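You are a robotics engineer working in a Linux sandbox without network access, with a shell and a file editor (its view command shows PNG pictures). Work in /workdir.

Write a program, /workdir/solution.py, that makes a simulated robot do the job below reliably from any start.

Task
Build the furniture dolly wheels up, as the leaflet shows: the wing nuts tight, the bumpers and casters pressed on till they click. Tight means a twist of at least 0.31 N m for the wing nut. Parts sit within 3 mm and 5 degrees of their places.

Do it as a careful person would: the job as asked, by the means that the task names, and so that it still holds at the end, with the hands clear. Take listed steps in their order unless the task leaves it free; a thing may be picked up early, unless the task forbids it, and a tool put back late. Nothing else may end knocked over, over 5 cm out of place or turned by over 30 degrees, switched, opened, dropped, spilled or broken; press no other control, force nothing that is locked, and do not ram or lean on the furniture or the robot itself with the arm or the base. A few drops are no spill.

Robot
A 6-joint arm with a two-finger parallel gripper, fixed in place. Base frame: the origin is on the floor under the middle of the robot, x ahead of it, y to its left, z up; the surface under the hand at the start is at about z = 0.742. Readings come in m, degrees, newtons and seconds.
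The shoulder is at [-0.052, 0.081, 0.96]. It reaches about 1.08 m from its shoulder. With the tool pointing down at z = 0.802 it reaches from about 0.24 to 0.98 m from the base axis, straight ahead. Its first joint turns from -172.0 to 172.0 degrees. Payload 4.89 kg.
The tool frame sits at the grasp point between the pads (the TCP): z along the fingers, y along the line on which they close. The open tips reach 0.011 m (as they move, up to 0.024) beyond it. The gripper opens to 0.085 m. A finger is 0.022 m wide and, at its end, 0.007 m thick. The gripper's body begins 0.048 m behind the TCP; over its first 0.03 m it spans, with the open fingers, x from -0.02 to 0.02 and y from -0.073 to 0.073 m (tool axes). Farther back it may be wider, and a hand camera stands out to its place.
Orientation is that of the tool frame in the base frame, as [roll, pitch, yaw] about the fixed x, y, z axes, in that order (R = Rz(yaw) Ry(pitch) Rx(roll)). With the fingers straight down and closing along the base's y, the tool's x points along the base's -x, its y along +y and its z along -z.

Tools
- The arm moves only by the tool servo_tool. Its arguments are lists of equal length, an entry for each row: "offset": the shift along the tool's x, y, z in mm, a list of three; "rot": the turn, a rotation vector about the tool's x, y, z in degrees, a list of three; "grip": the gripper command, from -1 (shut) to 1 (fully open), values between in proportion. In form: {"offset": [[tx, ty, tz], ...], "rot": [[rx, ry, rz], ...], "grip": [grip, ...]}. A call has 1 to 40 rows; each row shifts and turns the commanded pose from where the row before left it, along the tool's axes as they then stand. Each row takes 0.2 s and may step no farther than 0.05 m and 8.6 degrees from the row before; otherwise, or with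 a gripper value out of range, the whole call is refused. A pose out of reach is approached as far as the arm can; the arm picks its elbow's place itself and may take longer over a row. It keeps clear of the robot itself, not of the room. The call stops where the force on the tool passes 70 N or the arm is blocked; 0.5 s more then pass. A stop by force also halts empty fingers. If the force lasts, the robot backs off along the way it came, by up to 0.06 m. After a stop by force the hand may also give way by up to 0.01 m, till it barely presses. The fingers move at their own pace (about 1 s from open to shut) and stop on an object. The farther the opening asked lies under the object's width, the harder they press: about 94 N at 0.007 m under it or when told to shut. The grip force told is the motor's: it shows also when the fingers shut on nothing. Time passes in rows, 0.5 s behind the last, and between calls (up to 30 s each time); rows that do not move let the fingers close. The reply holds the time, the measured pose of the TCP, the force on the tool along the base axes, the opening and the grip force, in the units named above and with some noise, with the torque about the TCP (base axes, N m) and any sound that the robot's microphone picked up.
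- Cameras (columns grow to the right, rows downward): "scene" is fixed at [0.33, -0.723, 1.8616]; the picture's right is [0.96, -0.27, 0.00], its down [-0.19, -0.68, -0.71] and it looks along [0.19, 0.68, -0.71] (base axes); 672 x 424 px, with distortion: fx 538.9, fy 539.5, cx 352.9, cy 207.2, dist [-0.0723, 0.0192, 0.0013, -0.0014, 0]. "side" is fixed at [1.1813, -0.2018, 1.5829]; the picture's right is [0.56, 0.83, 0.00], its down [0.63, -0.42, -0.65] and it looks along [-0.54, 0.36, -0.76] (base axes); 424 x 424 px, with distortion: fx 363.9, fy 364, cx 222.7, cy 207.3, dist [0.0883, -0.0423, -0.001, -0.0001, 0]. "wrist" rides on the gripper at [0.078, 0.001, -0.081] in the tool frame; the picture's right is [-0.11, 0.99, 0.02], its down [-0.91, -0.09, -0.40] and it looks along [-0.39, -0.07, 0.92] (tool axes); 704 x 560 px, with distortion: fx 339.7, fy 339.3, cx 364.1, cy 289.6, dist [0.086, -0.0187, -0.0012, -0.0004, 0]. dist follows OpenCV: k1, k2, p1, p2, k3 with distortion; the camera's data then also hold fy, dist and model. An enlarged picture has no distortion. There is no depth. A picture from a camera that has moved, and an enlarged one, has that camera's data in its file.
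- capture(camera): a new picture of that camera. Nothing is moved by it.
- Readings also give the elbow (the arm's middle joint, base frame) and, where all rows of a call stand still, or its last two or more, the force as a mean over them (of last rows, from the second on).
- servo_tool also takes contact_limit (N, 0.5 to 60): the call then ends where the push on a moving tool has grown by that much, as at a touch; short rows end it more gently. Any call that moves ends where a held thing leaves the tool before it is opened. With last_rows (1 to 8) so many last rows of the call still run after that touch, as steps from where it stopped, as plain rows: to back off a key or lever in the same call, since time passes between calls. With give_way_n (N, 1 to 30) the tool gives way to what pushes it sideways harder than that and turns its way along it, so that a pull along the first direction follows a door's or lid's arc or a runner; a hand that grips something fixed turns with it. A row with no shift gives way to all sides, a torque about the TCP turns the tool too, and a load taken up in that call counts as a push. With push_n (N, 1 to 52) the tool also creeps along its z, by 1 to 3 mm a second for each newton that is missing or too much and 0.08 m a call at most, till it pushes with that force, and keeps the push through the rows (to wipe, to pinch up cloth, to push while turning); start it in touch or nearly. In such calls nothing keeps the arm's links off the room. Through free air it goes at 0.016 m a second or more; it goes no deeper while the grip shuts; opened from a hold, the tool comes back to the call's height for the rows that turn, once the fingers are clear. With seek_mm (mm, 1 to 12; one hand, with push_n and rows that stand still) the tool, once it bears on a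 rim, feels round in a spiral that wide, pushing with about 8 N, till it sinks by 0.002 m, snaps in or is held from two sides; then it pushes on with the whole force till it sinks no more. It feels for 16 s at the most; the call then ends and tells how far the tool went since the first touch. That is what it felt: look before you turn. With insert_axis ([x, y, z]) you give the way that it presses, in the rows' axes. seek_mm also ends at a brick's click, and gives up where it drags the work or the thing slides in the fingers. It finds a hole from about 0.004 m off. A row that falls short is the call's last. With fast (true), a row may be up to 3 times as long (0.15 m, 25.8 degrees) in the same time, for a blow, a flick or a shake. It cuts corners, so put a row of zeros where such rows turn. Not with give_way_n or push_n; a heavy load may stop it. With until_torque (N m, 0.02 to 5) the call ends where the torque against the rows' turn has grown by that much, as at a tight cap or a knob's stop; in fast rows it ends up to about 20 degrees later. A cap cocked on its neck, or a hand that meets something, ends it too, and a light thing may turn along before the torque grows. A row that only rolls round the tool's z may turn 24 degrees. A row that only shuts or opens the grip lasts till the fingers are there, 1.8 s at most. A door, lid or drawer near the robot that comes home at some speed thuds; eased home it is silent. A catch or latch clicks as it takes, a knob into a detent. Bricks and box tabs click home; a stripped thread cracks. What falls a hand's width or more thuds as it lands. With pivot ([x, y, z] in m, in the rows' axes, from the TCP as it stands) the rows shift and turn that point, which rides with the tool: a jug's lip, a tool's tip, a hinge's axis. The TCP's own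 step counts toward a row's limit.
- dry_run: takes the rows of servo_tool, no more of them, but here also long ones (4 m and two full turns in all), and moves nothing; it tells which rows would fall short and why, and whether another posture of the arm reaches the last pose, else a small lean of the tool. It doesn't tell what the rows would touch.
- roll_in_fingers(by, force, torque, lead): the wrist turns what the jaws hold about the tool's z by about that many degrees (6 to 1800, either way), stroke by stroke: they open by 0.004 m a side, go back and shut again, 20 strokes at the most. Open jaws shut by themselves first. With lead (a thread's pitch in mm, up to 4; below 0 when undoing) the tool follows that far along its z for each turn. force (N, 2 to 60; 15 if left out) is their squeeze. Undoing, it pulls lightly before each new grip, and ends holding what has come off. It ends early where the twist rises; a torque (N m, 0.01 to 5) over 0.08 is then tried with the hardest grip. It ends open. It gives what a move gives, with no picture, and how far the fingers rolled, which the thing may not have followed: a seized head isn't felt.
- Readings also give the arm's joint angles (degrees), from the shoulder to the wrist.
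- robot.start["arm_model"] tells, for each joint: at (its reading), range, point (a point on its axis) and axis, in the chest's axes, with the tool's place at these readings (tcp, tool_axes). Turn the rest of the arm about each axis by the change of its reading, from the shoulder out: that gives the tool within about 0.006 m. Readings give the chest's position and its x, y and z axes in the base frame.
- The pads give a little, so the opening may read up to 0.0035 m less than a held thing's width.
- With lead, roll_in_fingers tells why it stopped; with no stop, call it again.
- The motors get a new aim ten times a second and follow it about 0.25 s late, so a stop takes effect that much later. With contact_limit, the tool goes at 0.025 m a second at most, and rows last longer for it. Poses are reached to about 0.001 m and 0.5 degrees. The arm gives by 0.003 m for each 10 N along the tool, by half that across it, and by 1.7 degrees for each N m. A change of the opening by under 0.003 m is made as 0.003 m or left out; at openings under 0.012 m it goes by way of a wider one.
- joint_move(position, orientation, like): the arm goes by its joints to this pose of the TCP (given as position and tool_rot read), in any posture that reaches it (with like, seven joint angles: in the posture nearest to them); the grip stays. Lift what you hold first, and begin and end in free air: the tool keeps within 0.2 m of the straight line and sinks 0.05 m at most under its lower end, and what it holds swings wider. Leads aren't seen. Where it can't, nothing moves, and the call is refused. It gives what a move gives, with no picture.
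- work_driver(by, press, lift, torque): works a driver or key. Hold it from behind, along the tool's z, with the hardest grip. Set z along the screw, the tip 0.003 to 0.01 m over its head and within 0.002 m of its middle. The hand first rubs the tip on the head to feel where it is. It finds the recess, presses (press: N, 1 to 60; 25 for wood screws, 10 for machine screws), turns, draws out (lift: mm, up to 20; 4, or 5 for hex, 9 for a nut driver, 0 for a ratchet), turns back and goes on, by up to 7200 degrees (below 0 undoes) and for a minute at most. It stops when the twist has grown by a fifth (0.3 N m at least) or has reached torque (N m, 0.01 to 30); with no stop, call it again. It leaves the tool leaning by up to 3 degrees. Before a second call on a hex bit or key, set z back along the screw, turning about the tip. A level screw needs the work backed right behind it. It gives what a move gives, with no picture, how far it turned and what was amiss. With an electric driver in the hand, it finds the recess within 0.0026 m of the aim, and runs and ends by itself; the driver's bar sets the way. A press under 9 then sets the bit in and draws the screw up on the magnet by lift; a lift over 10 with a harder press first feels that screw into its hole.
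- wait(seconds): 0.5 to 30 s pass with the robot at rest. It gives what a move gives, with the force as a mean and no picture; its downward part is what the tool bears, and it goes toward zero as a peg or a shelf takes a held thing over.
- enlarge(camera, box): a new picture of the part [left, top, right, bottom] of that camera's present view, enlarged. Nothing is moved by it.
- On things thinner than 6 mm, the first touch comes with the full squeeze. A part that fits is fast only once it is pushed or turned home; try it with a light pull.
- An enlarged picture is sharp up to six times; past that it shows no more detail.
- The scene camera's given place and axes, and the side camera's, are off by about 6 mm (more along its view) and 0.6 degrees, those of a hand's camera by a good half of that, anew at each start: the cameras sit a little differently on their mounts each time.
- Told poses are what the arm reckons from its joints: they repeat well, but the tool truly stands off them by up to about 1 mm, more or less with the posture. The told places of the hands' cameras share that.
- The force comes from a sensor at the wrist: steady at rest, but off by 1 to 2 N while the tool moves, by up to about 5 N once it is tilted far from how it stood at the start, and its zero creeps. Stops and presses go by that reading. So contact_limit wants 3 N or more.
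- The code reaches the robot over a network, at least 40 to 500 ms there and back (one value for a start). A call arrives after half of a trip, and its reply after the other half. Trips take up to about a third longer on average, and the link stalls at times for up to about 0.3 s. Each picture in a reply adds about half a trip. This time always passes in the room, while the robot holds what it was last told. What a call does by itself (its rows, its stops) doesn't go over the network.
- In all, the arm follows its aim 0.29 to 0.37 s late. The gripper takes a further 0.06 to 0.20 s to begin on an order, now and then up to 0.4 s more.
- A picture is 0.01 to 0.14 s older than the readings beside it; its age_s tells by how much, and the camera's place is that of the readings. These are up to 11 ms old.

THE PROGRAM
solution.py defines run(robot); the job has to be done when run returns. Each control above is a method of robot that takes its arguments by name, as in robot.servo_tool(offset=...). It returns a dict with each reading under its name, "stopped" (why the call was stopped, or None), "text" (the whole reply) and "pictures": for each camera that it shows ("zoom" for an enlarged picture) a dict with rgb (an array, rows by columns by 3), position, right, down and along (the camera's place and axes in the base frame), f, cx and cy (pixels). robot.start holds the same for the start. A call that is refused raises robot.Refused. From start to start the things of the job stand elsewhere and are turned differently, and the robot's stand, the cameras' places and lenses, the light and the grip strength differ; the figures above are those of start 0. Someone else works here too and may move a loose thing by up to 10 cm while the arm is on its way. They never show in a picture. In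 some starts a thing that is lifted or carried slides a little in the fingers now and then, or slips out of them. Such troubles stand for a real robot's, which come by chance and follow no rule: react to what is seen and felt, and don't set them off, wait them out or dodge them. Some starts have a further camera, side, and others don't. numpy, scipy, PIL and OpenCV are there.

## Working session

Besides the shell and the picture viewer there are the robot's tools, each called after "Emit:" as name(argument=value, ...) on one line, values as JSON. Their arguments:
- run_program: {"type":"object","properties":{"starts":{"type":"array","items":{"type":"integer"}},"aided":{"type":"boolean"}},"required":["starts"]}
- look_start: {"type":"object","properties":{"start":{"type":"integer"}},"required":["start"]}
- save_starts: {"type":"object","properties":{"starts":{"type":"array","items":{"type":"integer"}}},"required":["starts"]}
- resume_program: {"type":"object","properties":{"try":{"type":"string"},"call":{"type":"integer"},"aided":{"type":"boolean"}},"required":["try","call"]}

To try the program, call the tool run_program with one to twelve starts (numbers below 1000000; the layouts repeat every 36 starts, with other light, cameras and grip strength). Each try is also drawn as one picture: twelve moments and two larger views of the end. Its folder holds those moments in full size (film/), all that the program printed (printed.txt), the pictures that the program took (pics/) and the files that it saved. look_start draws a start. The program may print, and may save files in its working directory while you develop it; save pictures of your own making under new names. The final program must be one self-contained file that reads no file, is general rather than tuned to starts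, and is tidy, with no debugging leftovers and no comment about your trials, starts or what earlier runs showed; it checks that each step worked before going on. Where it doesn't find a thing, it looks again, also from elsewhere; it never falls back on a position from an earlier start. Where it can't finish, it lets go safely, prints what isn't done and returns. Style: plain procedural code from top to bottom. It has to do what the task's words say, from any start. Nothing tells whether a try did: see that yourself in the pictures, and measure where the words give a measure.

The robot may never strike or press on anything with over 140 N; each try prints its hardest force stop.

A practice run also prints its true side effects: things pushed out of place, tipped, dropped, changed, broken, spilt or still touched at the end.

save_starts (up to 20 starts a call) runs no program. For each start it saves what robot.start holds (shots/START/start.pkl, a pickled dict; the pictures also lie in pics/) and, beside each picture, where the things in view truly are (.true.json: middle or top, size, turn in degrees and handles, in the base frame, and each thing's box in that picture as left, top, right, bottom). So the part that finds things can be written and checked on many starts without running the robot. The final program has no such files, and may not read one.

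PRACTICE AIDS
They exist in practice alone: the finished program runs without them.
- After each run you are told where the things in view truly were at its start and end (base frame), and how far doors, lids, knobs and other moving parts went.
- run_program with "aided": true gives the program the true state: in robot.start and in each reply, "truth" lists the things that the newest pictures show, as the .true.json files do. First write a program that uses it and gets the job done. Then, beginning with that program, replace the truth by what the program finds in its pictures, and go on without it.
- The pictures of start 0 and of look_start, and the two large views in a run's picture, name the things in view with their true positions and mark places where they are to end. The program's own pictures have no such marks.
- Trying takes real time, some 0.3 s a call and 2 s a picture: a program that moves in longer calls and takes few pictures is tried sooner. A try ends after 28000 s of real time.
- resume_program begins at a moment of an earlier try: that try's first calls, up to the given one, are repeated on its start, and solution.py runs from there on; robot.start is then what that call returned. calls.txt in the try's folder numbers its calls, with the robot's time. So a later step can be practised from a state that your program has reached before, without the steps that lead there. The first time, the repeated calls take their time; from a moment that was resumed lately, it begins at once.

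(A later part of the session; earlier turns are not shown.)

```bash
    return "caster head" if kind == "caster" and T[2, 2] > 0.98 else kind


def pin_down(name, guesses, within, others=()):
    """Enlarges a thing that has about one of the guessed poses; gives its pose, the score and the view."""
    shape, lean, middle = shapes[name], 2 * name.startswith("caster"), centre(name, guesses[0])
    view = look(np.vstack([cloud(name, T)[::5] for T in guesses]), within + 3)
    view = screened(view, middle, shape["radius"] + within, others)
    starts = search(shape, guesses, view, within, 2 + lean) or guesses[:1]
    T, score = max((fit(shape, T, [view], (3, 3, 0, lean, lean, 8)) for T in starts), key=lambda result: result[1])
    points = outline(shape, T, at(eye_of(view)))[0]
    return T, score * min(1.0, in_sight(view, points).mean() / 0.55), view


def missing(kind):
    """How many parts of a kind are not surely accounted for."""
    known = [name for name, _ in world["built"]] + [part["kind"] for part in world["loose"] if part["score"] > SURE]
    return len(SEATS[kind]) - known.count(kind)


def add_part(kind, T, score):
    """Lists a part that was seen, unless a better seen thing has its place."""
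    def overlaps(name, other):
        return min(apart(cloud(name, other), centre(kind, T)).min(), apart(cloud(kind, T), centre(name, other)).min()) < 6

    rivals = [part for part in world["loose"] if overlaps(part["kind"], part["T"])]
    taken = any(name != "batten" and overlaps(name, world["deck"] @ seat) for name, seat in world["built"])
    if score < LIKELY or taken or any(part["score"] >= score for part in rivals):
        return None
    log("found", kind, at(inv(world["deck"]) @ T), T[2, 2], score)  #D
    part = dict(kind=kind, T=T, score=score, tries=0)
    forget(*rivals)
    world["loose"].append(part)
    return part


def forget(*parts):
    world["loose"] = [part for part in world["loose"] if not any(part is other for other in parts)]


def spot(kind, view, middle, within):
    """Looks for parts of a kind that lie round middle in the present view."""
    shape, eye = shapes[kind], at(eye_of(view))
    sure = [(part["kind"], part["T"]) for part in world["loose"] if part["score"] > SURE + 0.1]
    sure += [(name, T) for name, T in things() if name == "leaflet"]
    sure += [(name, world["deck"] @ T) for name, T in world["built"] if name != "batten" or kind == "batten"]
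    view = screened(view, middle, 1.5 * within + shape["radius"], sure)
    for T in search(shape, rest_poses(kind, np.r_[middle[:2], world["level"]]), view, within, 3, 25):
        if kind == "batten":
            T = settle(kind, T, eye)
            add_part(kind, *pin_down(kind, [T @ rz(yaw / 2) for yaw in range(-4, 5)], 25)[:2])
        elif fit(shape, T, [view], (3, 3, 0, 0, 0, 8))[1] > LIKELY - 0.12:
            rest = settle(kind, T, eye)
            place = np.r_[centre(kind, rest)[:2], world["level"] + rest[2, 3] - T[2, 3]]
            if not any(apart(place, at(seat)) < 25 for seat in rack_seats(kind)):
                add_part(kind, *pin_down(kind, rest_poses(kind, place), 8, sure)[:2])
        if missing(kind) <= 0:
            break


def spot_on_rack():
    for kind, yaws in (("caster", range(0, 360, 10)), ("washer", [0])):
        for seat in rack_seats(kind):
            if in_sight(sight(arm["T"]), cloud(kind, seat)).all():
                add_part(kind, *pin_down(shown(kind, seat), [seat @ rz(yaw) for yaw in yaws], 5)[:2])


def find_rack(view):
    guesses = [shift(*at(view["tool"])[:2], world["level"]) @ rz(yaw) for yaw in range(0, 360, 2)]
    turns = [rz(flip + yaw / 2) for flip in (0, 180) for yaw in range(-4, 5)]
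    found = [pin_down("rack", [T @ R for R in turns], 30) for T in search(shapes["rack"], guesses, view, 320, 3)]
    T, score, _ = max(found, key=lambda result: result[1], default=(None, 0, None))
    log("rack", score)  #D
    if score > 0.6:
        world["rack"] = T
    return score > 0.6


def find_leaflet():
    """The leaflet is a bright board that leans back, somewhere behind the deck."""
    views = []
    for x in (-120, 120):
        go(hand(apply(world["deck"], [x, -20, 430]), bearing(world["deck"][:3, 1]), 28), rest=2)
        views.append(look())
    places = apply(world["deck"], np.mgrid[-300:301:7, 130:420:5, 0:1].reshape(3, -1).T)
    brightness = [np.log(smoothed(view, 1.2)[..., 0]) for view in views]
    results = []
    for yaw, lean in itertools.product(range(-30, 31, 2), (25, 29, 33)):
        T, contrast, rims = placed(world["deck"], np.zeros(3)) @ rz(yaw), 0, []
        for grow in (-5, 7):
            corners = np.array([(x * (207 + grow), 0, 148 + z * (148 + grow)) for x, z in CORNERS])
            rims.append(apply(T @ rx(-lean), np.linspace(corners, np.roll(corners, -1, 0), 9)[1:-1].reshape(-1, 3)))
        for view, picture in zip(views, brightness):
            inside, outside = (cv2.remap(picture, pixels(view, places[:, None] + rim).astype(np.float32), None,
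                                         cv2.INTER_LINEAR, borderMode=cv2.BORDER_REPLICATE) for rim in rims)
            contrast += np.clip(inside - outside, -0.25, 0.25).mean(1) / len(views)
        results.append((contrast.max(), placed(T, places[contrast.argmax()])))
    contrast, T = max(results, key=lambda result: result[0])
    log("leaflet", contrast, at(inv(world["deck"]) @ T), bearing((inv(world["deck"]) @ T)[:3, 0]))  #D
    if contrast > 0.05:
        world["leaflet"] = T


def survey(stations, kinds):
    """Scans the table, patch by patch, from high stations (azimuth from the deck's, radius, height)."""
    stations = [lookout(outward(at(world["deck"])) + azimuth, radius, height) for azimuth, radius, height in stations]
    patches = [middle for middle in apply(world["deck"], np.mgrid[-750:751:150, -300:451:150, 0:1].reshape(3, -1).T)
               if 330 < apart(middle, arm["base"]) < 1120]
    patches.sort(key=lambda middle: apart(middle, at(world["deck"])))
    square = 100 * np.c_[np.array(CORNERS + ((0, 0),)), np.zeros(5)]
    set_fingers(OPEN)
    rack_seen = False
    for station in stations:
        travel(station)
        view = look()
        rack_seen = rack_seen or find_rack(view)
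        if any(kind in kinds and missing(kind) > 0 for kind in ("washer", "caster")):
            spot_on_rack()
        if "batten" in kinds and missing("batten") > 0:
            spot("batten", view, at(station), 350)
        for middle in patches:
            first, second = sorted(stations, key=lambda T: apart(middle, at(T @ arm["mount"])))[:2]
            wanted = [kind for kind in kinds if kind != "batten" and missing(kind) > 0]
            due = first is station or second is station and not in_sight(sight(first), middle + square).all()
            if wanted and due and in_sight(view, middle + square).any():
                patch = look(middle, 135)
                for kind in reversed(wanted):
                    spot(kind, patch, middle, 95)
        if all(missing(kind) <= 0 for kind in kinds):
            break

EOF
cat > src/g_plan.py <<'EOF'

# ---------------------------------------------------------------- keeping clear of things

def hand_boxes(opening):
    """The hand, with its camera and some room to spare behind the fingers, as boxes in the tool frame."""
    x, y, z = at(arm["mount"])
    return finger_boxes(opening) + [(-22, 22, -45, 45, -80, -46), (-44, 44, -46, 46, -305, -75),
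                                    (30, x + 34, y - 22, y + 22, -155, z + 8), (-70, -30, -26, 26, -145, -78)]


def clearance(T, opening, others, load=False):
    """How far the hand and wrist (and their load, if asked) stay from the table and the other things."""
    if not in_reach(T):
        return -1.0
    boxes = np.array(hand_boxes(opening), float)
    bodies = [(T, boxes[:, 0::2], boxes[:, 1::2])]
    if load and arm["held"]:
        points = shapes[arm["held"]["kind"]]["cloud"]
        bodies.append((T @ arm["held"]["grip"], points.min(0)[None], points.max(0)[None]))
    (swing, _, _, _), (out, up) = posture(T)
    joints = apply(shift(*arm["base"]) @ rz(swing), [(out, 0, up), (out, arm["aside"] / 2, up), (out, arm["aside"], up)])
    least = min(40.0, joints[0, 2] - WRIST - world["level"])
    for frame, low, high in bodies:
        least = min(least, np.minimum(low * frame[2, :3], high * frame[2, :3]).sum(1).min() + frame[2, 3] - world["level"])
    points = np.vstack([cloud(name, pose) for name, pose in others])
    least = min(least, norm(points[points[:, 2] > joints[0, 2] - WRIST - 40, None] - joints, axis=2).min(initial=999) - WRIST)
    for frame, low, high in bodies:
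        local = apply(inv(frame), points)
        local = local[((local > low.min(0) - least) & (local < high.max(0) + least)).all(1), None]
        least = min(least, norm(np.maximum(np.maximum(low - local, local - high), 0), axis=2).min(initial=999))
    return least


def route(A, B, others):
    """The lowest way from A to B that clears the things, as a list of stops; or None."""
    def room(T):
        return clearance(T, arm["gap"], others, load=True)

    wanted = min(14, 0.7 * room(A), 0.7 * room(B))
    for inward, rise in sorted(itertools.product((0, 120), (-999, 0, 25, 55, 90, 140, 220, 320)), key=sum):
        height = min(max(A[2, 3], B[2, 3]) + rise, max(A[2, 3], B[2, 3], world["level"] + 400))
        stops = [raised(T, max(0, height - T[2, 3])) for T in (A, B)]
        if inward:
            stops[1:1] = [shift(*-inward * unit((at(T) - arm["base"]) * [1, 1, 0])) @ T for T in stops]
        stops = [T for last, T in zip([A] + stops, stops + [B]) if norm(T - last) > 1e-6] or [B]
        if all(room(T) > max(wanted, 0) for last, stop in zip([A] + stops, stops) for T in path(last, stop, 15, 5)):
            return stops
    return None


def travel(T, skip=None):
    stops = route(arm["aim"], T, things(skip))
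    if stops is None:
        log("no route", clearance(arm["aim"], arm["gap"], things(skip), True), clearance(T, arm["gap"], things(skip), True))  #D
        raise Setback("the hand has no free way")
    go(*stops)


def backed(T, distance):
    return T @ shift(0, 0, -distance)


def elbow_room(T, opening, others):
    """The room round the fingers at T and on the way there; they may come close to what lies under them."""
    here = clearance(T, opening, others)
    if here < 0.3 or not in_reach(raised(T, 30)):
        return -1.0
    return min([here + 4] + [clearance(P, opening, others) for P in (raised(T, 5), raised(T, 25), backed(T, 30), backed(T, HOVER))])


def awkwardness(T):
    """A cost that grows as the hand leans and as its camera is turned away from the robot's side."""
    (_, pitch, side, roll), _ = posture(T)
    return between(T[:3, 2], -UP) / 10 + (roll / 110) ** 2 + (side / 45) ** 4


# ---------------------------------------------------------------- choosing a grip

def pinch(point, heading, tilt, width, past):
    """A grip whose fingertips reach past a point."""
    return backed(hand(point, heading, tilt), tip_depth(width) - past)


def low_pinch(point, heading, tilt, width):
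    """A grip on an upright line through point; the pads' lowest corner comes down to that point's height."""
    corner = min(11.0, 1.5 / np.tan(np.radians(tilt) + 1e-6))
    return hand(apply(shift(*point) @ rz(heading), [-corner, 0, 0]), heading, tilt) @ shift(-11, 0, -tip_depth(width))


def grips(part):
    """The ways to take a part: (tool pose in the part's frame, width, cost, whether it can be fitted so)."""
    kind, s, product = part["kind"], world["scale"], itertools.product
    around, tilts = range(0, 360, 15), (0, 12, 24, 36)
    if kind == "bumper":
        return [(low_pinch([0, 0, 3], heading, tilt, 44 * s), 44 * s, 0, True) for heading, tilt in product(around, tilts)]
    if kind == "batten":
        return [(low_pinch([x, 0, 5], heading, tilt, 40 * s), 40 * s, abs(x) / 15, True)
                for x, heading, tilt in product((0, 25, -25, 60, -60), (0, 180), tilts + (-12, -24))]
    if kind == "washer":
        below = min(4.0, part["T"][2, 3] - ground(at(part["T"])) - 0.5)
        return [(pinch([0, 0, 0], heading, tilt, 30 * s, below), 30 * s, 0, True) for heading, tilt in product(around, tilts)]
    if kind == "nut":
        by_hub = [(low_pinch([0, 0, 2.5], heading + skew, tilt, 19 * s), 19 * s, abs(skew) / 10, tilt == 0)
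                  for heading, skew, tilt in product((0, 180), (0, 18, -18), tilts)]
        by_wings = [(low_pinch([0, 0, 9 * s], heading, tilt, 42 * s), 42 * s, 1, False)
                    for heading, tilt in product((90, -90), tilts)]
        return by_hub + by_wings
    by_fork = [(pinch(np.array([5, 0, 28]) * s, heading, tilt, 28 * s, 10), 28 * s, abs(tilt) / 5, True)
               for heading, tilt in product((0, 180), (0, 20, -20, 40, -40, -65))]
    on_side = [rx(-90 * side) @ rz(90 * side) for side in (1, -1)]    # z: the side that lies up; x: along the stem
    by_disc = [(side @ pinch([0.5, 0, 0], heading + skew, tilt, 32 * s, 7), 32 * s, abs(skew) / 3 + (tilt < 15), heading == 0)
               for side, skew, (heading, tilt) in product(on_side, (0, 9, -9), ((0, 18), (0, 8), (180, 12), (180, 24), (180, 36)))]
    by_wheel = [(shift(*np.array(AXLE) * s) @ side @ pinch([0, 0, 0], bearing(inv(side)[:3, :3] @ AXLE) + heading, tilt, 50 * s, 6),
                 50 * s, 2, False) for side, heading, tilt in product(on_side, (0, 25, -25, 180, 155, -155), tilts)]
    return by_fork if abs(part["T"][2, 1]) < 0.7 else by_disc + by_wheel


def free_spots(part):
    """Poses for a part on a bare bit of the table or the deck that the hand reaches with ease."""
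    kind = part["kind"]
    points = np.vstack([cloud(name, T) for name, T in things(part)])
    spots = []
    for place in apply(world["deck"], np.mgrid[-600:601:30, -240:241:30, 0:1].reshape(3, -1).T):
        if 450 < apart(place, arm["base"]) < 800 and cv2.pointPolygonTest(world["table"], tuple(place[:2]), True) > 25:
            place[2] = ground(place)
            reach = shapes[kind]["radius"]
            room = apart(points[points[:, 2] > place[2] + 1], place).min() - reach
            if room > 8 and all(ground(place + [reach * x, reach * y, 0]) == place[2] for x, y in CORNERS):
                spots.append((apart(place, at(part["T"])) - 15 * min(room, 45), len(spots), place))
    faces = [T for T in rest_poses(kind, np.zeros(3)) if T[2, 1] * part["T"][2, 1] > -0.1]
    return [shift(*place) @ rz(yaw) @ faces[0] for _, _, place in sorted(spots)[:7:3] for yaw in range(0, 360, 20)]


def goals(part, grip, fits, seat):
    """Where a part may go in this grip: (pose on the deck, cost)."""
    kind = part["kind"]
    if not fits:
        return []
    if kind == "batten":
        return [(seat @ rz(yaw), 0) for yaw in (0, 180)]
    if kind == "caster" and grip[2, 2] < -0.99:
        return [(seat, 0)]
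    seats = [T for T in seats_of(kind) if not filled(kind, T)] if kind == "caster" else [seat]
    return [(T @ rz(yaw), 6 * (apart(at(T), at(seat)) > 1)) for T in seats for yaw in range(0, 360, 10)]


def best_goal(options, grip, opening, others):
    """Of the (pose, cost) options for a part held so, the one that is easiest on the hand; or None."""
    best, least = None, np.inf
    for cost, _, T in sorted((cost + awkwardness(T @ grip), k, T) for k, (T, cost) in enumerate(options)):
        if cost >= least:
            break
        room = elbow_room(T @ grip, opening, others)
        if room > 1.5 and cost + max(0, 6 - room) < least:
            best, least = T, cost + max(0, 6 - room)
    return best


def stop_short(kind, grip, width):
    """How far over its seat a part is let go, because the fingers reach below it."""
    tips = apply(grip, [(x, y * (width / 2 + 7), tip_depth(width)) for x in (11, -11) for y in (1, -1)])
    return max(0.0, (1.0 if kind == "caster" else 2.0) - tips[:, 2].min())


def release_opening(kind, grip, width):
    """Fingers that lie beside a caster's wheel have to open wide to get past it."""
    return OPEN if kind == "caster" and abs(grip[1, 1]) < 0.5 else width + 12


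def plan_move(part, seat):
    """How to take a part, and where to: on the deck, or else to a spot where it can be taken better; or None."""
    kind, others, options, spots = part["kind"], things(part), [], None
    for (grip, width, cost, fits), spare in itertools.product(grips(part), (14, 7)):
        T = part["T"] @ grip
        if T[2, 2] < -0.7 and in_reach(T, 12):
            options.append((cost + awkwardness(T) + 12 * (not fits) + 2 * (spare < 14), len(options), grip, width, fits, spare))
    best = None
    for cost, _, grip, width, fits, spare in sorted(options):
        if best and cost >= best["cost"]:
            break
        room = elbow_room(part["T"] @ grip, width + spare, others)
        cost += 1.5 * max(0, 6 - room)
        if room < 1 or best and cost >= best["cost"]:
            continue
        if fits:
            short = stop_short(kind, grip, width)
            ends = [(raised(world["deck"] @ T, short), extra) for T, extra in goals(part, grip, fits, seat)]
            goal = best_goal(ends, grip, release_opening(kind, grip, width), others)
            goal = None if goal is None else inv(world["deck"]) @ raised(goal, -short)
        else:
            spots = spots or free_spots(part)
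            goal = best_goal([(T, 0) for T in spots], grip, width + 12, others)
        if goal is not None:
            best = dict(cost=cost, grip=grip, width=width, opening=width + spare, room=room, seat=goal if fits else None)
    return best

EOF
cat > src/h_work.py <<'EOF'

# ---------------------------------------------------------------- taking and putting down

def look_round(kinds, place, within=140):
    """Looks from above for parts near a place."""
    set_fingers(OPEN)
    others, heading = things(), outward(place)
    for tilt, distance in itertools.product((0, 12, 25, 38), (220, 290)):
        T = hand(np.r_[place[:2], world["level"]], heading, tilt) @ shift(-25, 0, -distance)
        if clearance(T, OPEN, others) > 15:
            travel(T)
            break
    middle = np.r_[place[:2], world["level"]]
    view = look(middle, within + 40)
    for kind in kinds:
        if missing(kind) > 0:
            spot(kind, look() if kind == "batten" else view, middle, within)


def confirm(part, views):
    """Looks at a part again from where the hand is; with earlier views its height and lean are fitted too."""
    kind, name = part["kind"], shown(part["kind"], part["T"])
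    pivot = centre(name, part["T"])
    yaws = {"batten": (0, 1, -1), "nut": (0, 10, -10), "caster": (0, 6, -6)}.get(kind, (0,))
    if views:
        view = screened(look(cloud(name, part["T"]), 6), pivot, shapes[name]["radius"], things(part))
        T, _ = fit(shapes[name], part["T"], views + [view], (3, 3, 3, 3, 3, 5), 2.5)
        if abs(centre(name, T)[2] - pivot[2]) < 2 and between(T[2, :3], part["T"][2, :3]) < 4:
            T, _ = fit(shapes[name], part["T"], [view], (3, 3, 0, 0, 0, 5))
        score = agreement(shapes[name], T, [view])
    else:
        T, score, view = pin_down(name, [turned(part["T"], UP * yaw, pivot) for yaw in yaws], 10, things(part))
        score = agreement(shapes[name], T, [view])
    log("confirm", kind, at(T) - at(part["T"]), rotvec(T @ inv(part["T"])), score)  #D
    if score < LIKELY:
        forget(part)
        world["lost"] = pivot
        raise Setback("the %s is not where it was seen" % kind)
    if kind in ("bumper", "washer"):
        T = T @ rz(-bearing((inv(part["T"]) @ T)[:3, 0]))
    part.update(T=T, score=max(score, part["score"]))
    return views + [view]


def pick(part, plan):
    """Brings the open fingers round a part, looking at it twice on the way, and shuts them."""
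    kind, grip, width = part["kind"], plan["grip"], plan["width"]
    travel(backed(part["T"] @ grip, HOVER))
    set_fingers(plan["opening"])
    views = confirm(part, [])
    above = apply(inv(grip), shapes[kind]["cloud"])[:, 2].min()
    go(backed(part["T"] @ grip, min(HOVER - 20, tip_depth(width) - above + 12)))
    confirm(part, views)
    if elbow_room(part["T"] @ grip, plan["opening"], things(part)) < 0.3:
        raise Setback("there is no room for the fingers")
    if feel(part["T"] @ grip, 6, 5) and norm(at(arm["T"]) - at(part["T"] @ grip)) > 2.5:
        world["lost"] = at(part["T"])
        forget(part)
        raise Setback("the fingers met something beside the %s" % kind)
    set_fingers(width - 6 if kind == "washer" else 0)
    log("gripped", kind, arm["gap"], width, arm["squeeze"], at(arm["T"]) - at(part["T"] @ grip))  #D
    forget(part)
    world["lost"] = at(part["T"])
    if not -4 < arm["gap"] - width < 3:
        raise Setback("the fingers did not shut on the %s" % kind)
    shape, view = shapes[shown(kind, part["T"])], look(cloud(kind, part["T"]), 6)
    T = shift(*view["tool"][:3, 1] * (inv(grip) - inv(view["tool"]) @ part["T"])[1, 3]) @ part["T"]
    lean, skews = 3 * (kind == "caster"), (0, 9, -9) if kind == "caster" else (0,)
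    T, score = max((fit(shape, turned(T, UP * skew, at(T)), [view], (2, 2, 0, lean, lean, 5)) for skew in skews),
                   key=lambda result: result[1])
    seen, score = fit(shape, T, [view], (3, 1, 3, 3, 5, 5), axes=view["tool"])
    log("in hand", at(T) - at(part["T"]), rotvec(T @ inv(part["T"])), at(seen) - at(T), rotvec(seen @ inv(T)), score)  #D
    if score < LIKELY:
        raise Setback("the %s does not lie in the fingers as planned" % kind)
    arm["held"] = dict(part, grip=inv(view["tool"]) @ T, seen=inv(view["tool"]) @ seen, score=score, width=width)
    del world["lost"]


def check_grip():
    """Sees whether the held part has slid in the fingers, and follows it."""
    held = arm["held"]
    kind, shape = held["kind"], shapes[held["kind"]]
    view = look(cloud(kind, arm["T"] @ held["grip"]), 10)
    view["screens"] = view["screens"][:1]
    tool, slack, pads = view["tool"], (3, 1, 3, 3, 5, 5), [0, 0, tip_depth(held["width"]) - 6]
    T, score = fit(shape, tool @ held["seen"], [view], slack, axes=tool)
    if score < held["score"] - 0.12:
        starts = [tool @ shift(x, 0, z) @ turned(held["seen"], [0, pitch, 0], pads) for x, z, pitch in
                  itertools.product((0, 3, -3, 6, -6, 10, -10), (0, 4, 8, -4), (0, 9, -9, 20, -20))]
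        found = [fit(shape, start, [view], slack, 2.5, tool) for start in starts]
        T, score = max(found + [(T, score + 0.03)], key=lambda result: result[1])
    seen = inv(tool) @ T
    if kind in ("bumper", "washer"):
        seen = seen @ rz(-bearing((inv(held["seen"]) @ seen)[:3, 0]))
    slide = seen @ inv(held["seen"])
    log("check grip", at(seen) - at(held["seen"]), rotvec(slide), score, arm["gap"])  #D
    if score < LIKELY:
        raise Setback("the %s has turned in the fingers" % kind)
    if norm(centre(kind, seen) - centre(kind, held["seen"])) > 0.7 or norm(rotvec(slide)) > (0.4 if kind == "batten" else 2):
        held.update(grip=slide @ held["grip"], seen=seen)


def let_go(opening):
    """Opens the fingers and backs out; gives the part with the pose in which it was left."""
    held, arm["held"] = arm["held"], None
    part = dict(kind=held["kind"], T=arm["T"] @ held["grip"], score=1.0, tries=held["tries"])
    set_fingers(opening)
    if arm["T"][2, 2] < -0.7:
        go(backed(arm["aim"], 45 if part["kind"] != "caster" else HOVER))
    else:
        go(raised(arm["aim"], 30), backed(raised(arm["aim"], 90), 20))
    return part


def put_aside():
    """Lays the held part on a free spot."""
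    held = arm["held"]
    spots = free_spots(dict(held, T=arm["T"] @ held["grip"]))
    goal = best_goal([(raised(T, 2), 0) for T in spots], inv(held["grip"]), held["width"] + 12, things())
    if goal is None:
        raise Setback("there is no room to lay the %s down" % held["kind"])
    log("aside", at(inv(world["deck"]) @ goal))  #D
    travel(raised(goal, 25) @ inv(held["grip"]))
    check_grip()
    go(raised(goal, 8) @ inv(held["grip"]))
    feel(raised(goal, -2.5) @ inv(held["grip"]), 4)
    world["loose"].append(dict(let_go(held["width"] + 12), T=raised(goal, -2)))


# ---------------------------------------------------------------- fitting the parts

def seats_of(kind):
    """The places of this kind of part, as poses on the deck."""
    return [shift(*np.array(place) * world["scale"]) for place in SEATS[kind]]


def filled(kind, seat):
    return any(name == kind and apart(at(T), at(seat)) < 5 for name, T in world["built"])


def check_deck():
    """Fits the deck to what the camera sees from here; tells whether it is still about where it was."""
    view = screened(look(), at(world["deck"]), 300, things())
    T, score = fit(shapes["deck"], world["deck"], [view], (3, 3, 0, 0, 0, 1.5), 5)
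    log("check deck", at(T) - at(world["deck"]), rotvec(T @ inv(world["deck"]))[2], score)  #D
    if score > 0.6:
        world["deck"] = T
    return score > 0.6


def find_deck_again():
    travel(hand(at(world["deck"]) + [0, 0, 400], outward(at(world["deck"]))))
    guesses = [world["deck"] @ rz(yaw) for yaw in range(-60, 61, 2)]
    for T in search(shapes["deck"], guesses, look(), 160):
        T, score, _ = pin_down("deck", [T @ rz(yaw / 2) for yaw in range(-3, 4)], 15,
                               [(kind, T @ seat) for kind, seat in world["built"]])
        log("deck again", at(T) - at(world["deck"]), score)  #D
        if score > 0.6:
            world["deck"] = T
            return
    raise Setback("the deck is not to be seen")


def line_up(seat):
    """Carries the held part over a seat, and measures the pin, bolts or socket that it is to go on."""
    held = arm["held"]
    kind, s = held["kind"], world["scale"]
    name = {"bumper": "pin", "caster": "socket"}.get(kind, "bolt")
    marks = [shift(seat[0, 3] + x * s, seat[1, 3], 0) for x in ((BOLT[0], -BOLT[0]) if kind == "batten" else (0,))]
    for again in (False, True):
        if again:
            find_deck_again()
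        above, others = raised(world["deck"] @ seat, ENTRY[kind] * s + 20) @ inv(held["grip"]), things()
        ahead = rz(bearing(above[:3, 1]) - 90)
        stands = [shift(*apply(ahead, way)) @ above for way in
                  ((0, 0, 0), (30, 0, 5), (0, 45, 10), (0, -45, 10), (55, 0, 30), (0, 55, 60), (0, -55, 60), (0, 0, 70))]
        stands = [T for T in stands if clearance(T, arm["gap"], others, load=True) > 8] or [above]
        points = np.vstack([cloud(name, world["deck"] @ mark @ shift(4 * x, 4 * y, 0)) for mark in marks for x, y in CORNERS])
        travel(max(stands, key=lambda T: in_sight(sight(T), points).mean()))
        check_grip()
        if not check_deck():
            continue
        found = [pin_down(name, [world["deck"] @ mark], 3) for mark in marks]
        ways = [at(T) - at(world["deck"] @ mark) for mark, (T, score, _) in zip(marks, found) if score > LIKELY]
        log("marks", [(at(T) - at(world["deck"] @ mark)).round(1).tolist() + [round(float(score), 2)] for mark, (T, score, _) in zip(marks, found)])  #D
        if ways and norm(np.mean(ways, axis=0)) < 2.5:
            world["deck"] = shift(*np.mean(ways, axis=0)) @ world["deck"]
        return
    raise Setback("the deck cannot be made out under the hand")


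def slide_on(seat):
    """Lowers the held part onto a seat, as far as it goes without force."""
    held = arm["held"]
    kind, entry = held["kind"], ENTRY[held["kind"]] * world["scale"]
    for nudge in ((0, 0), (0, 0), (1.3, 0), (-0.7, 1.1), (-0.7, -1.1)):
        line_up(seat)
        home = shift(*nudge, 0) @ world["deck"] @ seat @ inv(held["grip"])
        short = stop_short(kind, inv(held["grip"]), held["width"])
        go(raised(home, entry + 18), raised(home, entry + 4))
        log("near", at(arm["T"]) - at(raised(home, entry + 4)), rotvec(arm["T"] @ inv(home)))  #D
        feel(raised(home, short - 1), 8 if kind == "batten" else 5, 4 if kind == "batten" else 2)
        left = arm["T"][2, 3] - home[2, 3]
        log("slid on", at(arm["T"]) - at(home), entry, short, arm["force"])  #D
        if left < max(short + 2.5, entry - 2.5 if kind == "nut" else 0):
            return
        go(raised(arm["aim"], entry + 18 - left))
    raise Setback("the %s does not go on" % kind)


def press():
    """Presses straight down, harder and harder, till it clicks; eases off again and tells whether it did."""
    start = T = arm["aim"]
    send([start] * 3, loaded=True)
    zero, clicked = arm["force"], False
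    for wanted in (20, 34, 46, 54, 60, 64, 67):
        force = arm["force"] - zero
        T = shift(*0.15 * force[:2], -0.42 * (wanted - force[2])) @ T
        reply = send(path(arm["aim"], T, 4) + [T] * 3, loaded=True)
        clicked = "snap" in reply["text"] or "click" in reply["text"]
        log("press", wanted, arm["force"] - zero, at(arm["T"]) - at(start), clicked)  #D
        if clicked or reply["stopped"]:
            break
    go(placed(start, at(arm["T"])), step=8, loaded=True)
    return clicked


def roll_rows(start, first, last, step=22.5):
    return [start @ rz(angle) for angle in np.linspace(first, last, int(np.ceil(abs(last - first) / step)) + 1)[1:]]


def start_thread(axis):
    """Turns the held nut, lightly pressed, about the bolt till the thread has it."""
    start = raised(arm["aim"], -2)
    angles = np.linspace(0, 165 - posture(start)[0][3], 39)
    send([start] + [raised(turned(start, -UP * angle, axis), -PITCH * angle / 360) for angle in angles], loaded=True,
         until_torque=0.3)
    height, rest = arm["T"][2, 3], arm["force"][2]
    send([placed(arm["aim"], at(arm["T"]) + 2.5 * UP)] * 4, loaded=True)
    log("thread", start[2, 3] + 2 - height, rest, arm["T"][2, 3] - height, arm["force"])  #D
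    caught = arm["T"][2, 3] - height < 1.2
    send([raised(arm["aim"], -2.5)], loaded=True)
    return caught


def screw_down(seat, wings):
    """Spins a started nut down with the fingers as a loose fork round its wings, then tightens it."""
    s = world["scale"]
    fork, wide = 19 * s + 4, 42 * s + 10
    place = at(world["deck"] @ seat) + (tip_depth(fork) + 6 * s) * UP
    start = min((hand(place, wings + half) for half in (0, 180)), key=lambda T: abs(posture(T)[0][3] + 80))
    set_fingers(wide)
    go(start)
    feel(start)
    lag = 35
    if posture(start)[0][3] > -100:
        lag = 35
    for stroke in range(20):
        forth, back = roll_rows(start, 0, 180 + lag), roll_rows(start, 180 + lag, 0)
        reply = send([start] + forth + [forth[-1]], [fork] * (len(forth) + 2), until_torque=0.2)
        log("stroke", at(arm["T"]) - place, arm["force"], arm["twist"], arm["gap"], posture(arm["T"])[0][3])  #D
        if reply["stopped"]:
            break
        send([forth[-1]] + back, [wide] * (len(back) + 1))
EOF
```

```text
(no output)
```

```bash
cd /workdir && wc -l src/*.py exp/*.py && cat src/a_head.py src/b_models.py
```

```text
  100 src/a_head.py
  152 src/b_models.py
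  174 src/c_vision.py
  162 src/d_arm.py
   87 src/e_deck.py
  202 src/f_survey.py
  196 src/g_plan.py
  264 src/h_work.py
   35 exp/ba.py
   68 exp/dims.py
   20 exp/dv.py
   18 exp/e1.py
   38 exp/e2.py
   15 exp/e3.py
   29 exp/e4.py
   36 exp/e5.py
   12 exp/e6.py
   10 exp/e7.py
   16 exp/e8.py
   18 exp/e9.py
   61 exp/lib0.py
   32 exp/off.py
   18 exp/vt.py
   27 exp/x0.py
 1790 total
"""Builds the furniture dolly wheels up: bumpers, battens, washers, wing nuts, casters.

Lengths are in mm, angles in degrees, poses are 4 x 4 matrices in the base frame.
Everything is located by fitting edge models of the parts to pictures of the hand camera.
"""
import itertools

import cv2
import numpy as np
from numpy.linalg import inv, norm
from scipy.spatial.transform import Rotation

UP = np.array([0.0, 0.0, 1.0])
TABLE_ABOUT = 742.0   # the height that the task names; the true one is measured
arm = {}      # the robot and its latest readings
world = {}    # what has been found on the table
shapes = {}   # edge models at the size of this kit


class Setback(Exception):
    """A step did not go as planned."""


def log(*a):  #D
    np.set_printoptions(precision=1, suppress=True, linewidth=200)  #D
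    print("%.0f" % arm.get("clock", 0), *[round(float(x), 2) if isinstance(x, (float, np.floating)) else x for x in a], flush=True)  #D


# ---------------------------------------------------------------- geometry

def shift(x, y, z):
    T = np.eye(4)
    T[:3, 3] = x, y, z
    return T


def turn(vector):
    T = np.eye(4)
    T[:3, :3] = cv2.Rodrigues(np.radians(np.array(vector, float)))[0]
    return T


def rx(angle):
    return turn([angle, 0, 0])


def ry(angle):
    return turn([0, angle, 0])


def rz(angle):
    return turn([0, 0, angle])


def at(T):
    return T[:3, 3]


def apply(T, points):
    return np.asarray(points, float) @ T[:3, :3].T + T[:3, 3]


def placed(T, position):
    """T with its origin at position."""
    return shift(*(position - at(T))) @ T


def raised(T, height):
    return shift(0, 0, height) @ T


def turned(T, vector, pivot):
    """T turned by a rotation vector about a point."""
    return shift(*pivot) @ turn(vector) @ shift(*-np.asarray(pivot)) @ T


def rotvec(T):
    return Rotation.from_matrix(T[:3, :3]).as_rotvec(degrees=True)


def unit(v):
    return v / (norm(v, axis=-1, keepdims=True) + 1e-12)


def bearing(v):
    return np.degrees(np.arctan2(v[1], v[0]))


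def wrap(angle, period=360):
    return (angle + period / 2) % period - period / 2


def between(a, b):
    return np.degrees(np.arccos(np.clip(unit(a) @ unit(b), -1, 1)))


def apart(a, b):
    """Level distance of two points."""
    return norm((np.asarray(a)[..., :2] - np.asarray(b)[..., :2]), axis=-1)


# ---------------------------------------------------------------- edge models
# A convex solid is a stack of closed outlines. A shape holds points along the edges of its
# solids and of its holes, each with the normals of the two faces that meet there.

def lathe(profile, T=np.eye(4), sides=40):
    a = np.arange(sides) * 2 * np.pi / sides
    unit_ring = np.c_[np.cos(a), np.sin(a)] / np.cos(np.pi / sides)
    return apply(T, [np.c_[r * unit_ring, np.full(sides, z)] for r, z in profile])


def prism(outline, low, high, T=np.eye(4)):
    return apply(T, [[(x, y, z) for x, y in outline] for z in (low, high)])


def block(x0, x1, y0, y1, z0, z1):
    return prism([(x0, y0), (x1, y0), (x1, y1), (x0, y1)], z0, z1)


def hole(radius, T):
    """A circle on the face that looks along the z of T."""
    return lathe([(radius, 0)], T)[0], T[:3, 2]


def skin(stack, spacing):
    """Points all over a solid's faces."""
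    rings = [np.broadcast_to(stack[0].mean(0), stack[0].shape), *stack, np.broadcast_to(stack[-1].mean(0), stack[0].shape)]
    points = []
    for a, b in zip(rings, rings[1:]):
        layers = np.linspace(a, b, int(norm(b - a, axis=1).max() / spacing) + 2)
        for here, ahead in zip(layers.swapaxes(0, 1), np.roll(layers, -1, 1).swapaxes(0, 1)):
            points.append(np.linspace(here, ahead, int(norm(ahead - here, axis=1).max() / spacing) + 2).reshape(-1, 3))
    return np.vstack(points)


def make_shape(solids, holes=(), scale=1.0, spacing=2.5, middle=None):
    """solids: (stack of outlines, weight of each outline's edge); holes count fully."""
    edges, planes = [], []
    for stack, weights in solids:
        stack = stack * scale
        weights = np.broadcast_to(weights, len(stack))
        ahead = np.roll(stack, -1, axis=1)
        walls = unit(np.cross(ahead[:-1] - stack[:-1], stack[1:] - stack[:-1]))
        cap = np.broadcast_to(unit(np.cross(stack[0], ahead[0]).sum(0)), (1,) + stack.shape[1:])
        normals = np.concatenate([cap, walls, cap])
        corners = np.concatenate([stack[:1], stack])
        normals = normals * np.sign(((corners - stack.mean(axis=(0, 1))) * normals).sum(2, keepdims=True))
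        faces = np.concatenate([normals, (corners * normals).sum(2, keepdims=True)], axis=2)
        planes.append(np.vstack([faces[0, :1], faces[-1, :1], faces[1:-1].reshape(-1, 4)]))
        for i, k in np.ndindex(stack.shape[:2]):
            edges.append((stack[i, k], ahead[i, k], normals[i, k], normals[i + 1, k], weights[i], False))
            if i:
                edges.append((stack[i - 1, k], stack[i, k], normals[i, k - 1], normals[i, k],
                              (weights[i - 1] + weights[i]) / 2, False))
    for ring, normal in holes:
        edges += [(a * scale, b * scale, normal, normal, 1.0, True) for a, b in zip(ring, np.roll(ring, -1, 0))]
    rows = []
    for a, b, left, right, weight, drawn in edges:
        count = max(1, round(norm(b - a) / spacing))
        rest = np.r_[unit(b - a), left, right, weight, drawn or left @ right < 0.9]
        rows += [np.concatenate([a + (b - a) * (k + 0.5) / count, rest]) for k in range(count)]
    rows = np.array(rows)
    points = rows[:, :3]
    middle = (points.min(0) + points.max(0)) / 2 if middle is None else np.array(middle) * scale
    cloud = np.vstack([points[rows[:, 13] > 0]] + [skin(stack * scale, spacing) for stack, _ in solids])
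    return dict(points=points, along=rows[:, 3:6], left=rows[:, 6:9], right=rows[:, 9:12], weight=rows[:, 12],
                crease=rows[:, 13] > 0, planes=planes, middle=middle, radius=norm(points - middle, axis=1).max(),
                cloud=cloud[np.unique(np.round(cloud / max(spacing, 3.5)), axis=0, return_index=True)[1]])


CORNERS = ((1, 1), (-1, 1), (-1, -1), (1, -1))
PIN, BOLT, SOCKET = (176, 111), (48, 62), 128     # places on the deck and along a batten
DECK_TOP, BATTEN_TOP, SOCKET_TOP, WASHER_TOP = 18, 42, 44, 44
PIN_TOP, BOLT_TOP, STEM = 32.3, 55.5, 21
AXLE = (12, 0, 40)
RACK_BOARD, RACK_POST, RACK_BAR = 8, 20, 24         # heights on the rack that holds washers and casters
RACK_HOLES, RACK_ROW = -76.5, (-120, -40, 40, 120)
PIN_PROFILE = [(4, DECK_TOP), (4, PIN_TOP - 2.5), (2.3, PIN_TOP)]
BOLT_PROFILE = [(4, DECK_TOP), (4, BOLT_TOP - 1.5), (2.75, BOLT_TOP)]


def deck_shape(scale):
    rim = [(173 * sx + 16.9 * np.cos(a), 108 * sy + 16.9 * np.sin(a))
           for k, (sx, sy) in enumerate(CORNERS) for a in np.radians(np.arange(0, 91, 15) + 90 * k)]
    posts = [(lathe(profile, shift(x * sx, y * sy, 0), 16), (0, 0.3, 1))
             for (x, y), profile in ((PIN, PIN_PROFILE), (BOLT, BOLT_PROFILE)) for sx, sy in CORNERS]
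    return make_shape([(prism(rim, 0, DECK_TOP - 0.2), (0.1, 0.5))] + posts, scale=scale, spacing=6)


def build_shapes(scale):
    """All parts of the kit keep their proportions; scale is the size of this one."""
    def add(name, solids, holes=(), spacing=2.5, middle=None):
        shapes[name] = make_shape(solids, holes, scale, spacing, middle)

    shapes["deck"] = deck_shape(scale)
    add("pin", [(lathe(PIN_PROFILE, sides=24), (0.3, 0.3, 1))], spacing=1)
    add("bolt", [(lathe([(4, 46)] + BOLT_PROFILE[1:], sides=24), (0, 0.4, 1))], spacing=1)
    add("bumper", [(lathe([(20, 0), (22, 3), (22, 13), (20, 16)]), (0.2, 0.3, 0.7, 1))],
        [hole(4.3, shift(0, 0, 16)), hole(4.3, rx(180))])
    add("washer", [(lathe([(15, 0), (15, 2)]), (0.3, 1))], [hole(4.5, shift(0, 0, 2))])
    wing = [(7, 2), (17, 7), (21, 16), (18.8, 22), (13, 21.2), (7, 11.5)]
    add("nut", [(lathe([(9.5, 0), (8, 12)]), (0.3, 1))]
        + [(prism(wing, -1.75, 1.75, rz(a) @ rx(90)), 0.6) for a in (0, 180)],
        [hole(4.27, shift(0, 0, 12)), hole(4.27, rx(180))], 1.5)
    ends = [shift(side * SOCKET, 0, 26) for side in (1, -1)]
    flange = [(12.85, -2), (12, 0)]
    add("socket", [(lathe(flange, shift(0, 0, SOCKET_TOP)), (0.3, 1))], [hole(7.25, shift(0, 0, SOCKET_TOP))])
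    add("batten", [(block(-150, 150, -20, 20, 0, 23.9), (0.3, 1))] + [(lathe(flange, T), (0.3, 1)) for T in ends],
        [hole(4.6, shift(side * BOLT[0], 0, 24)) for side in (1, -1)] + [hole(7.25, T) for T in ends], 4)
    fork = [(6.3, 48.7), (-13.8, 20.2), (-13.8, 9.5), (14.9, 9.5), (22.9, 40.1), (18, 48.7)]
    head = [(lathe([(11.8, 0), (16, 3.1), (16, 11.2)]), 0.5),
            (lathe([(21.9, -9.7), (24.9, -5.9), (24.9, 5.9), (21.9, 9.7)], shift(*AXLE) @ rx(90)), 1)]
    head += [(prism(fork, side * 11, side * 13.8, rx(90)), (0.4, 1)) for side in (1, -1)]
    hubs = [hole(15, shift(*AXLE) @ rx(a) @ shift(0, 0, 9.7)) for a in (90, -90)]
    add("caster", head + [(lathe([(3.1, -STEM), (4.95, 3 - STEM), (4.95, 0)], sides=20), (1, 0.5, 0.5))], hubs,
        middle=AXLE)
    add("caster head", head, hubs)
    add("rack", [(block(-107, 92, -154, 154, 0, RACK_BOARD), (0.3, 1)), (block(-107, -47, -154, 154, 8, RACK_BAR), (0.2, 0.7))]
        + [(lathe([(7, RACK_BOARD), (7, RACK_POST)], shift(0, y, 0), 16), 0) for y in RACK_ROW],
        [hole(5.5, shift(RACK_HOLES, y, RACK_BAR)) for y in RACK_ROW], 5)
    shapes["leaflet"] = make_shape([(prism([(0, 0), (280, 0), (170, 272), (120, 272)], -218, 218, rz(90) @ rx(90)), 1)],
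                                   spacing=10)


def hidden(planes, points, eye):
    """Which of the points are covered, seen from eye, by convex solids given as their planes."""
    covered = np.zeros(len(points), bool)
    for faces in planes:
        start = points @ faces[:, :3].T - faces[:, 3] + 0.2
        slope = faces[:, :3] @ eye - faces[:, 3] + 0.2 - start
        cut = -start / np.where(abs(slope) < 1e-9, 1e-9, slope)
        covered |= np.where(slope < 0, cut, 0).max(1, initial=0) < np.where(slope >= 0, cut, 1).min(1, initial=1)
    return covered


def tip_depth(gap):
    """How far the fingertips reach beyond the TCP at this opening."""
    return np.sqrt(57 ** 2 - (gap / 2 - 6) ** 2) - 33


def finger_boxes(gap):
    """The fingers as boxes (x0, x1, y0, y1, z0, z1) in the tool frame."""
    tip, y = tip_depth(gap), gap / 2
    one = [(-11.5, 11.5, y, y + 7.5, tip - 38, tip), (-9, 9, y + 2, y + 16, tip - 38, tip - 9),
           (-15, 15, y, y + 21, tip - 62, tip - 37), (-20, 20, y + 2, y + 36, tip - 90, tip - 48)]
    return one + [(x0, x1, -y1, -y0, z0, z1) for x0, x1, y0, y1, z0, z1 in one]


def finger_planes(gap):
    axes = np.array([[-1, 0, 0], [1, 0, 0], [0, -1, 0], [0, 1, 0], [0, 0, -1], [0, 0, 1]])
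    return [np.c_[axes, np.array(box) * axes.sum(1) + 1.5] for box in finger_boxes(gap)]
```

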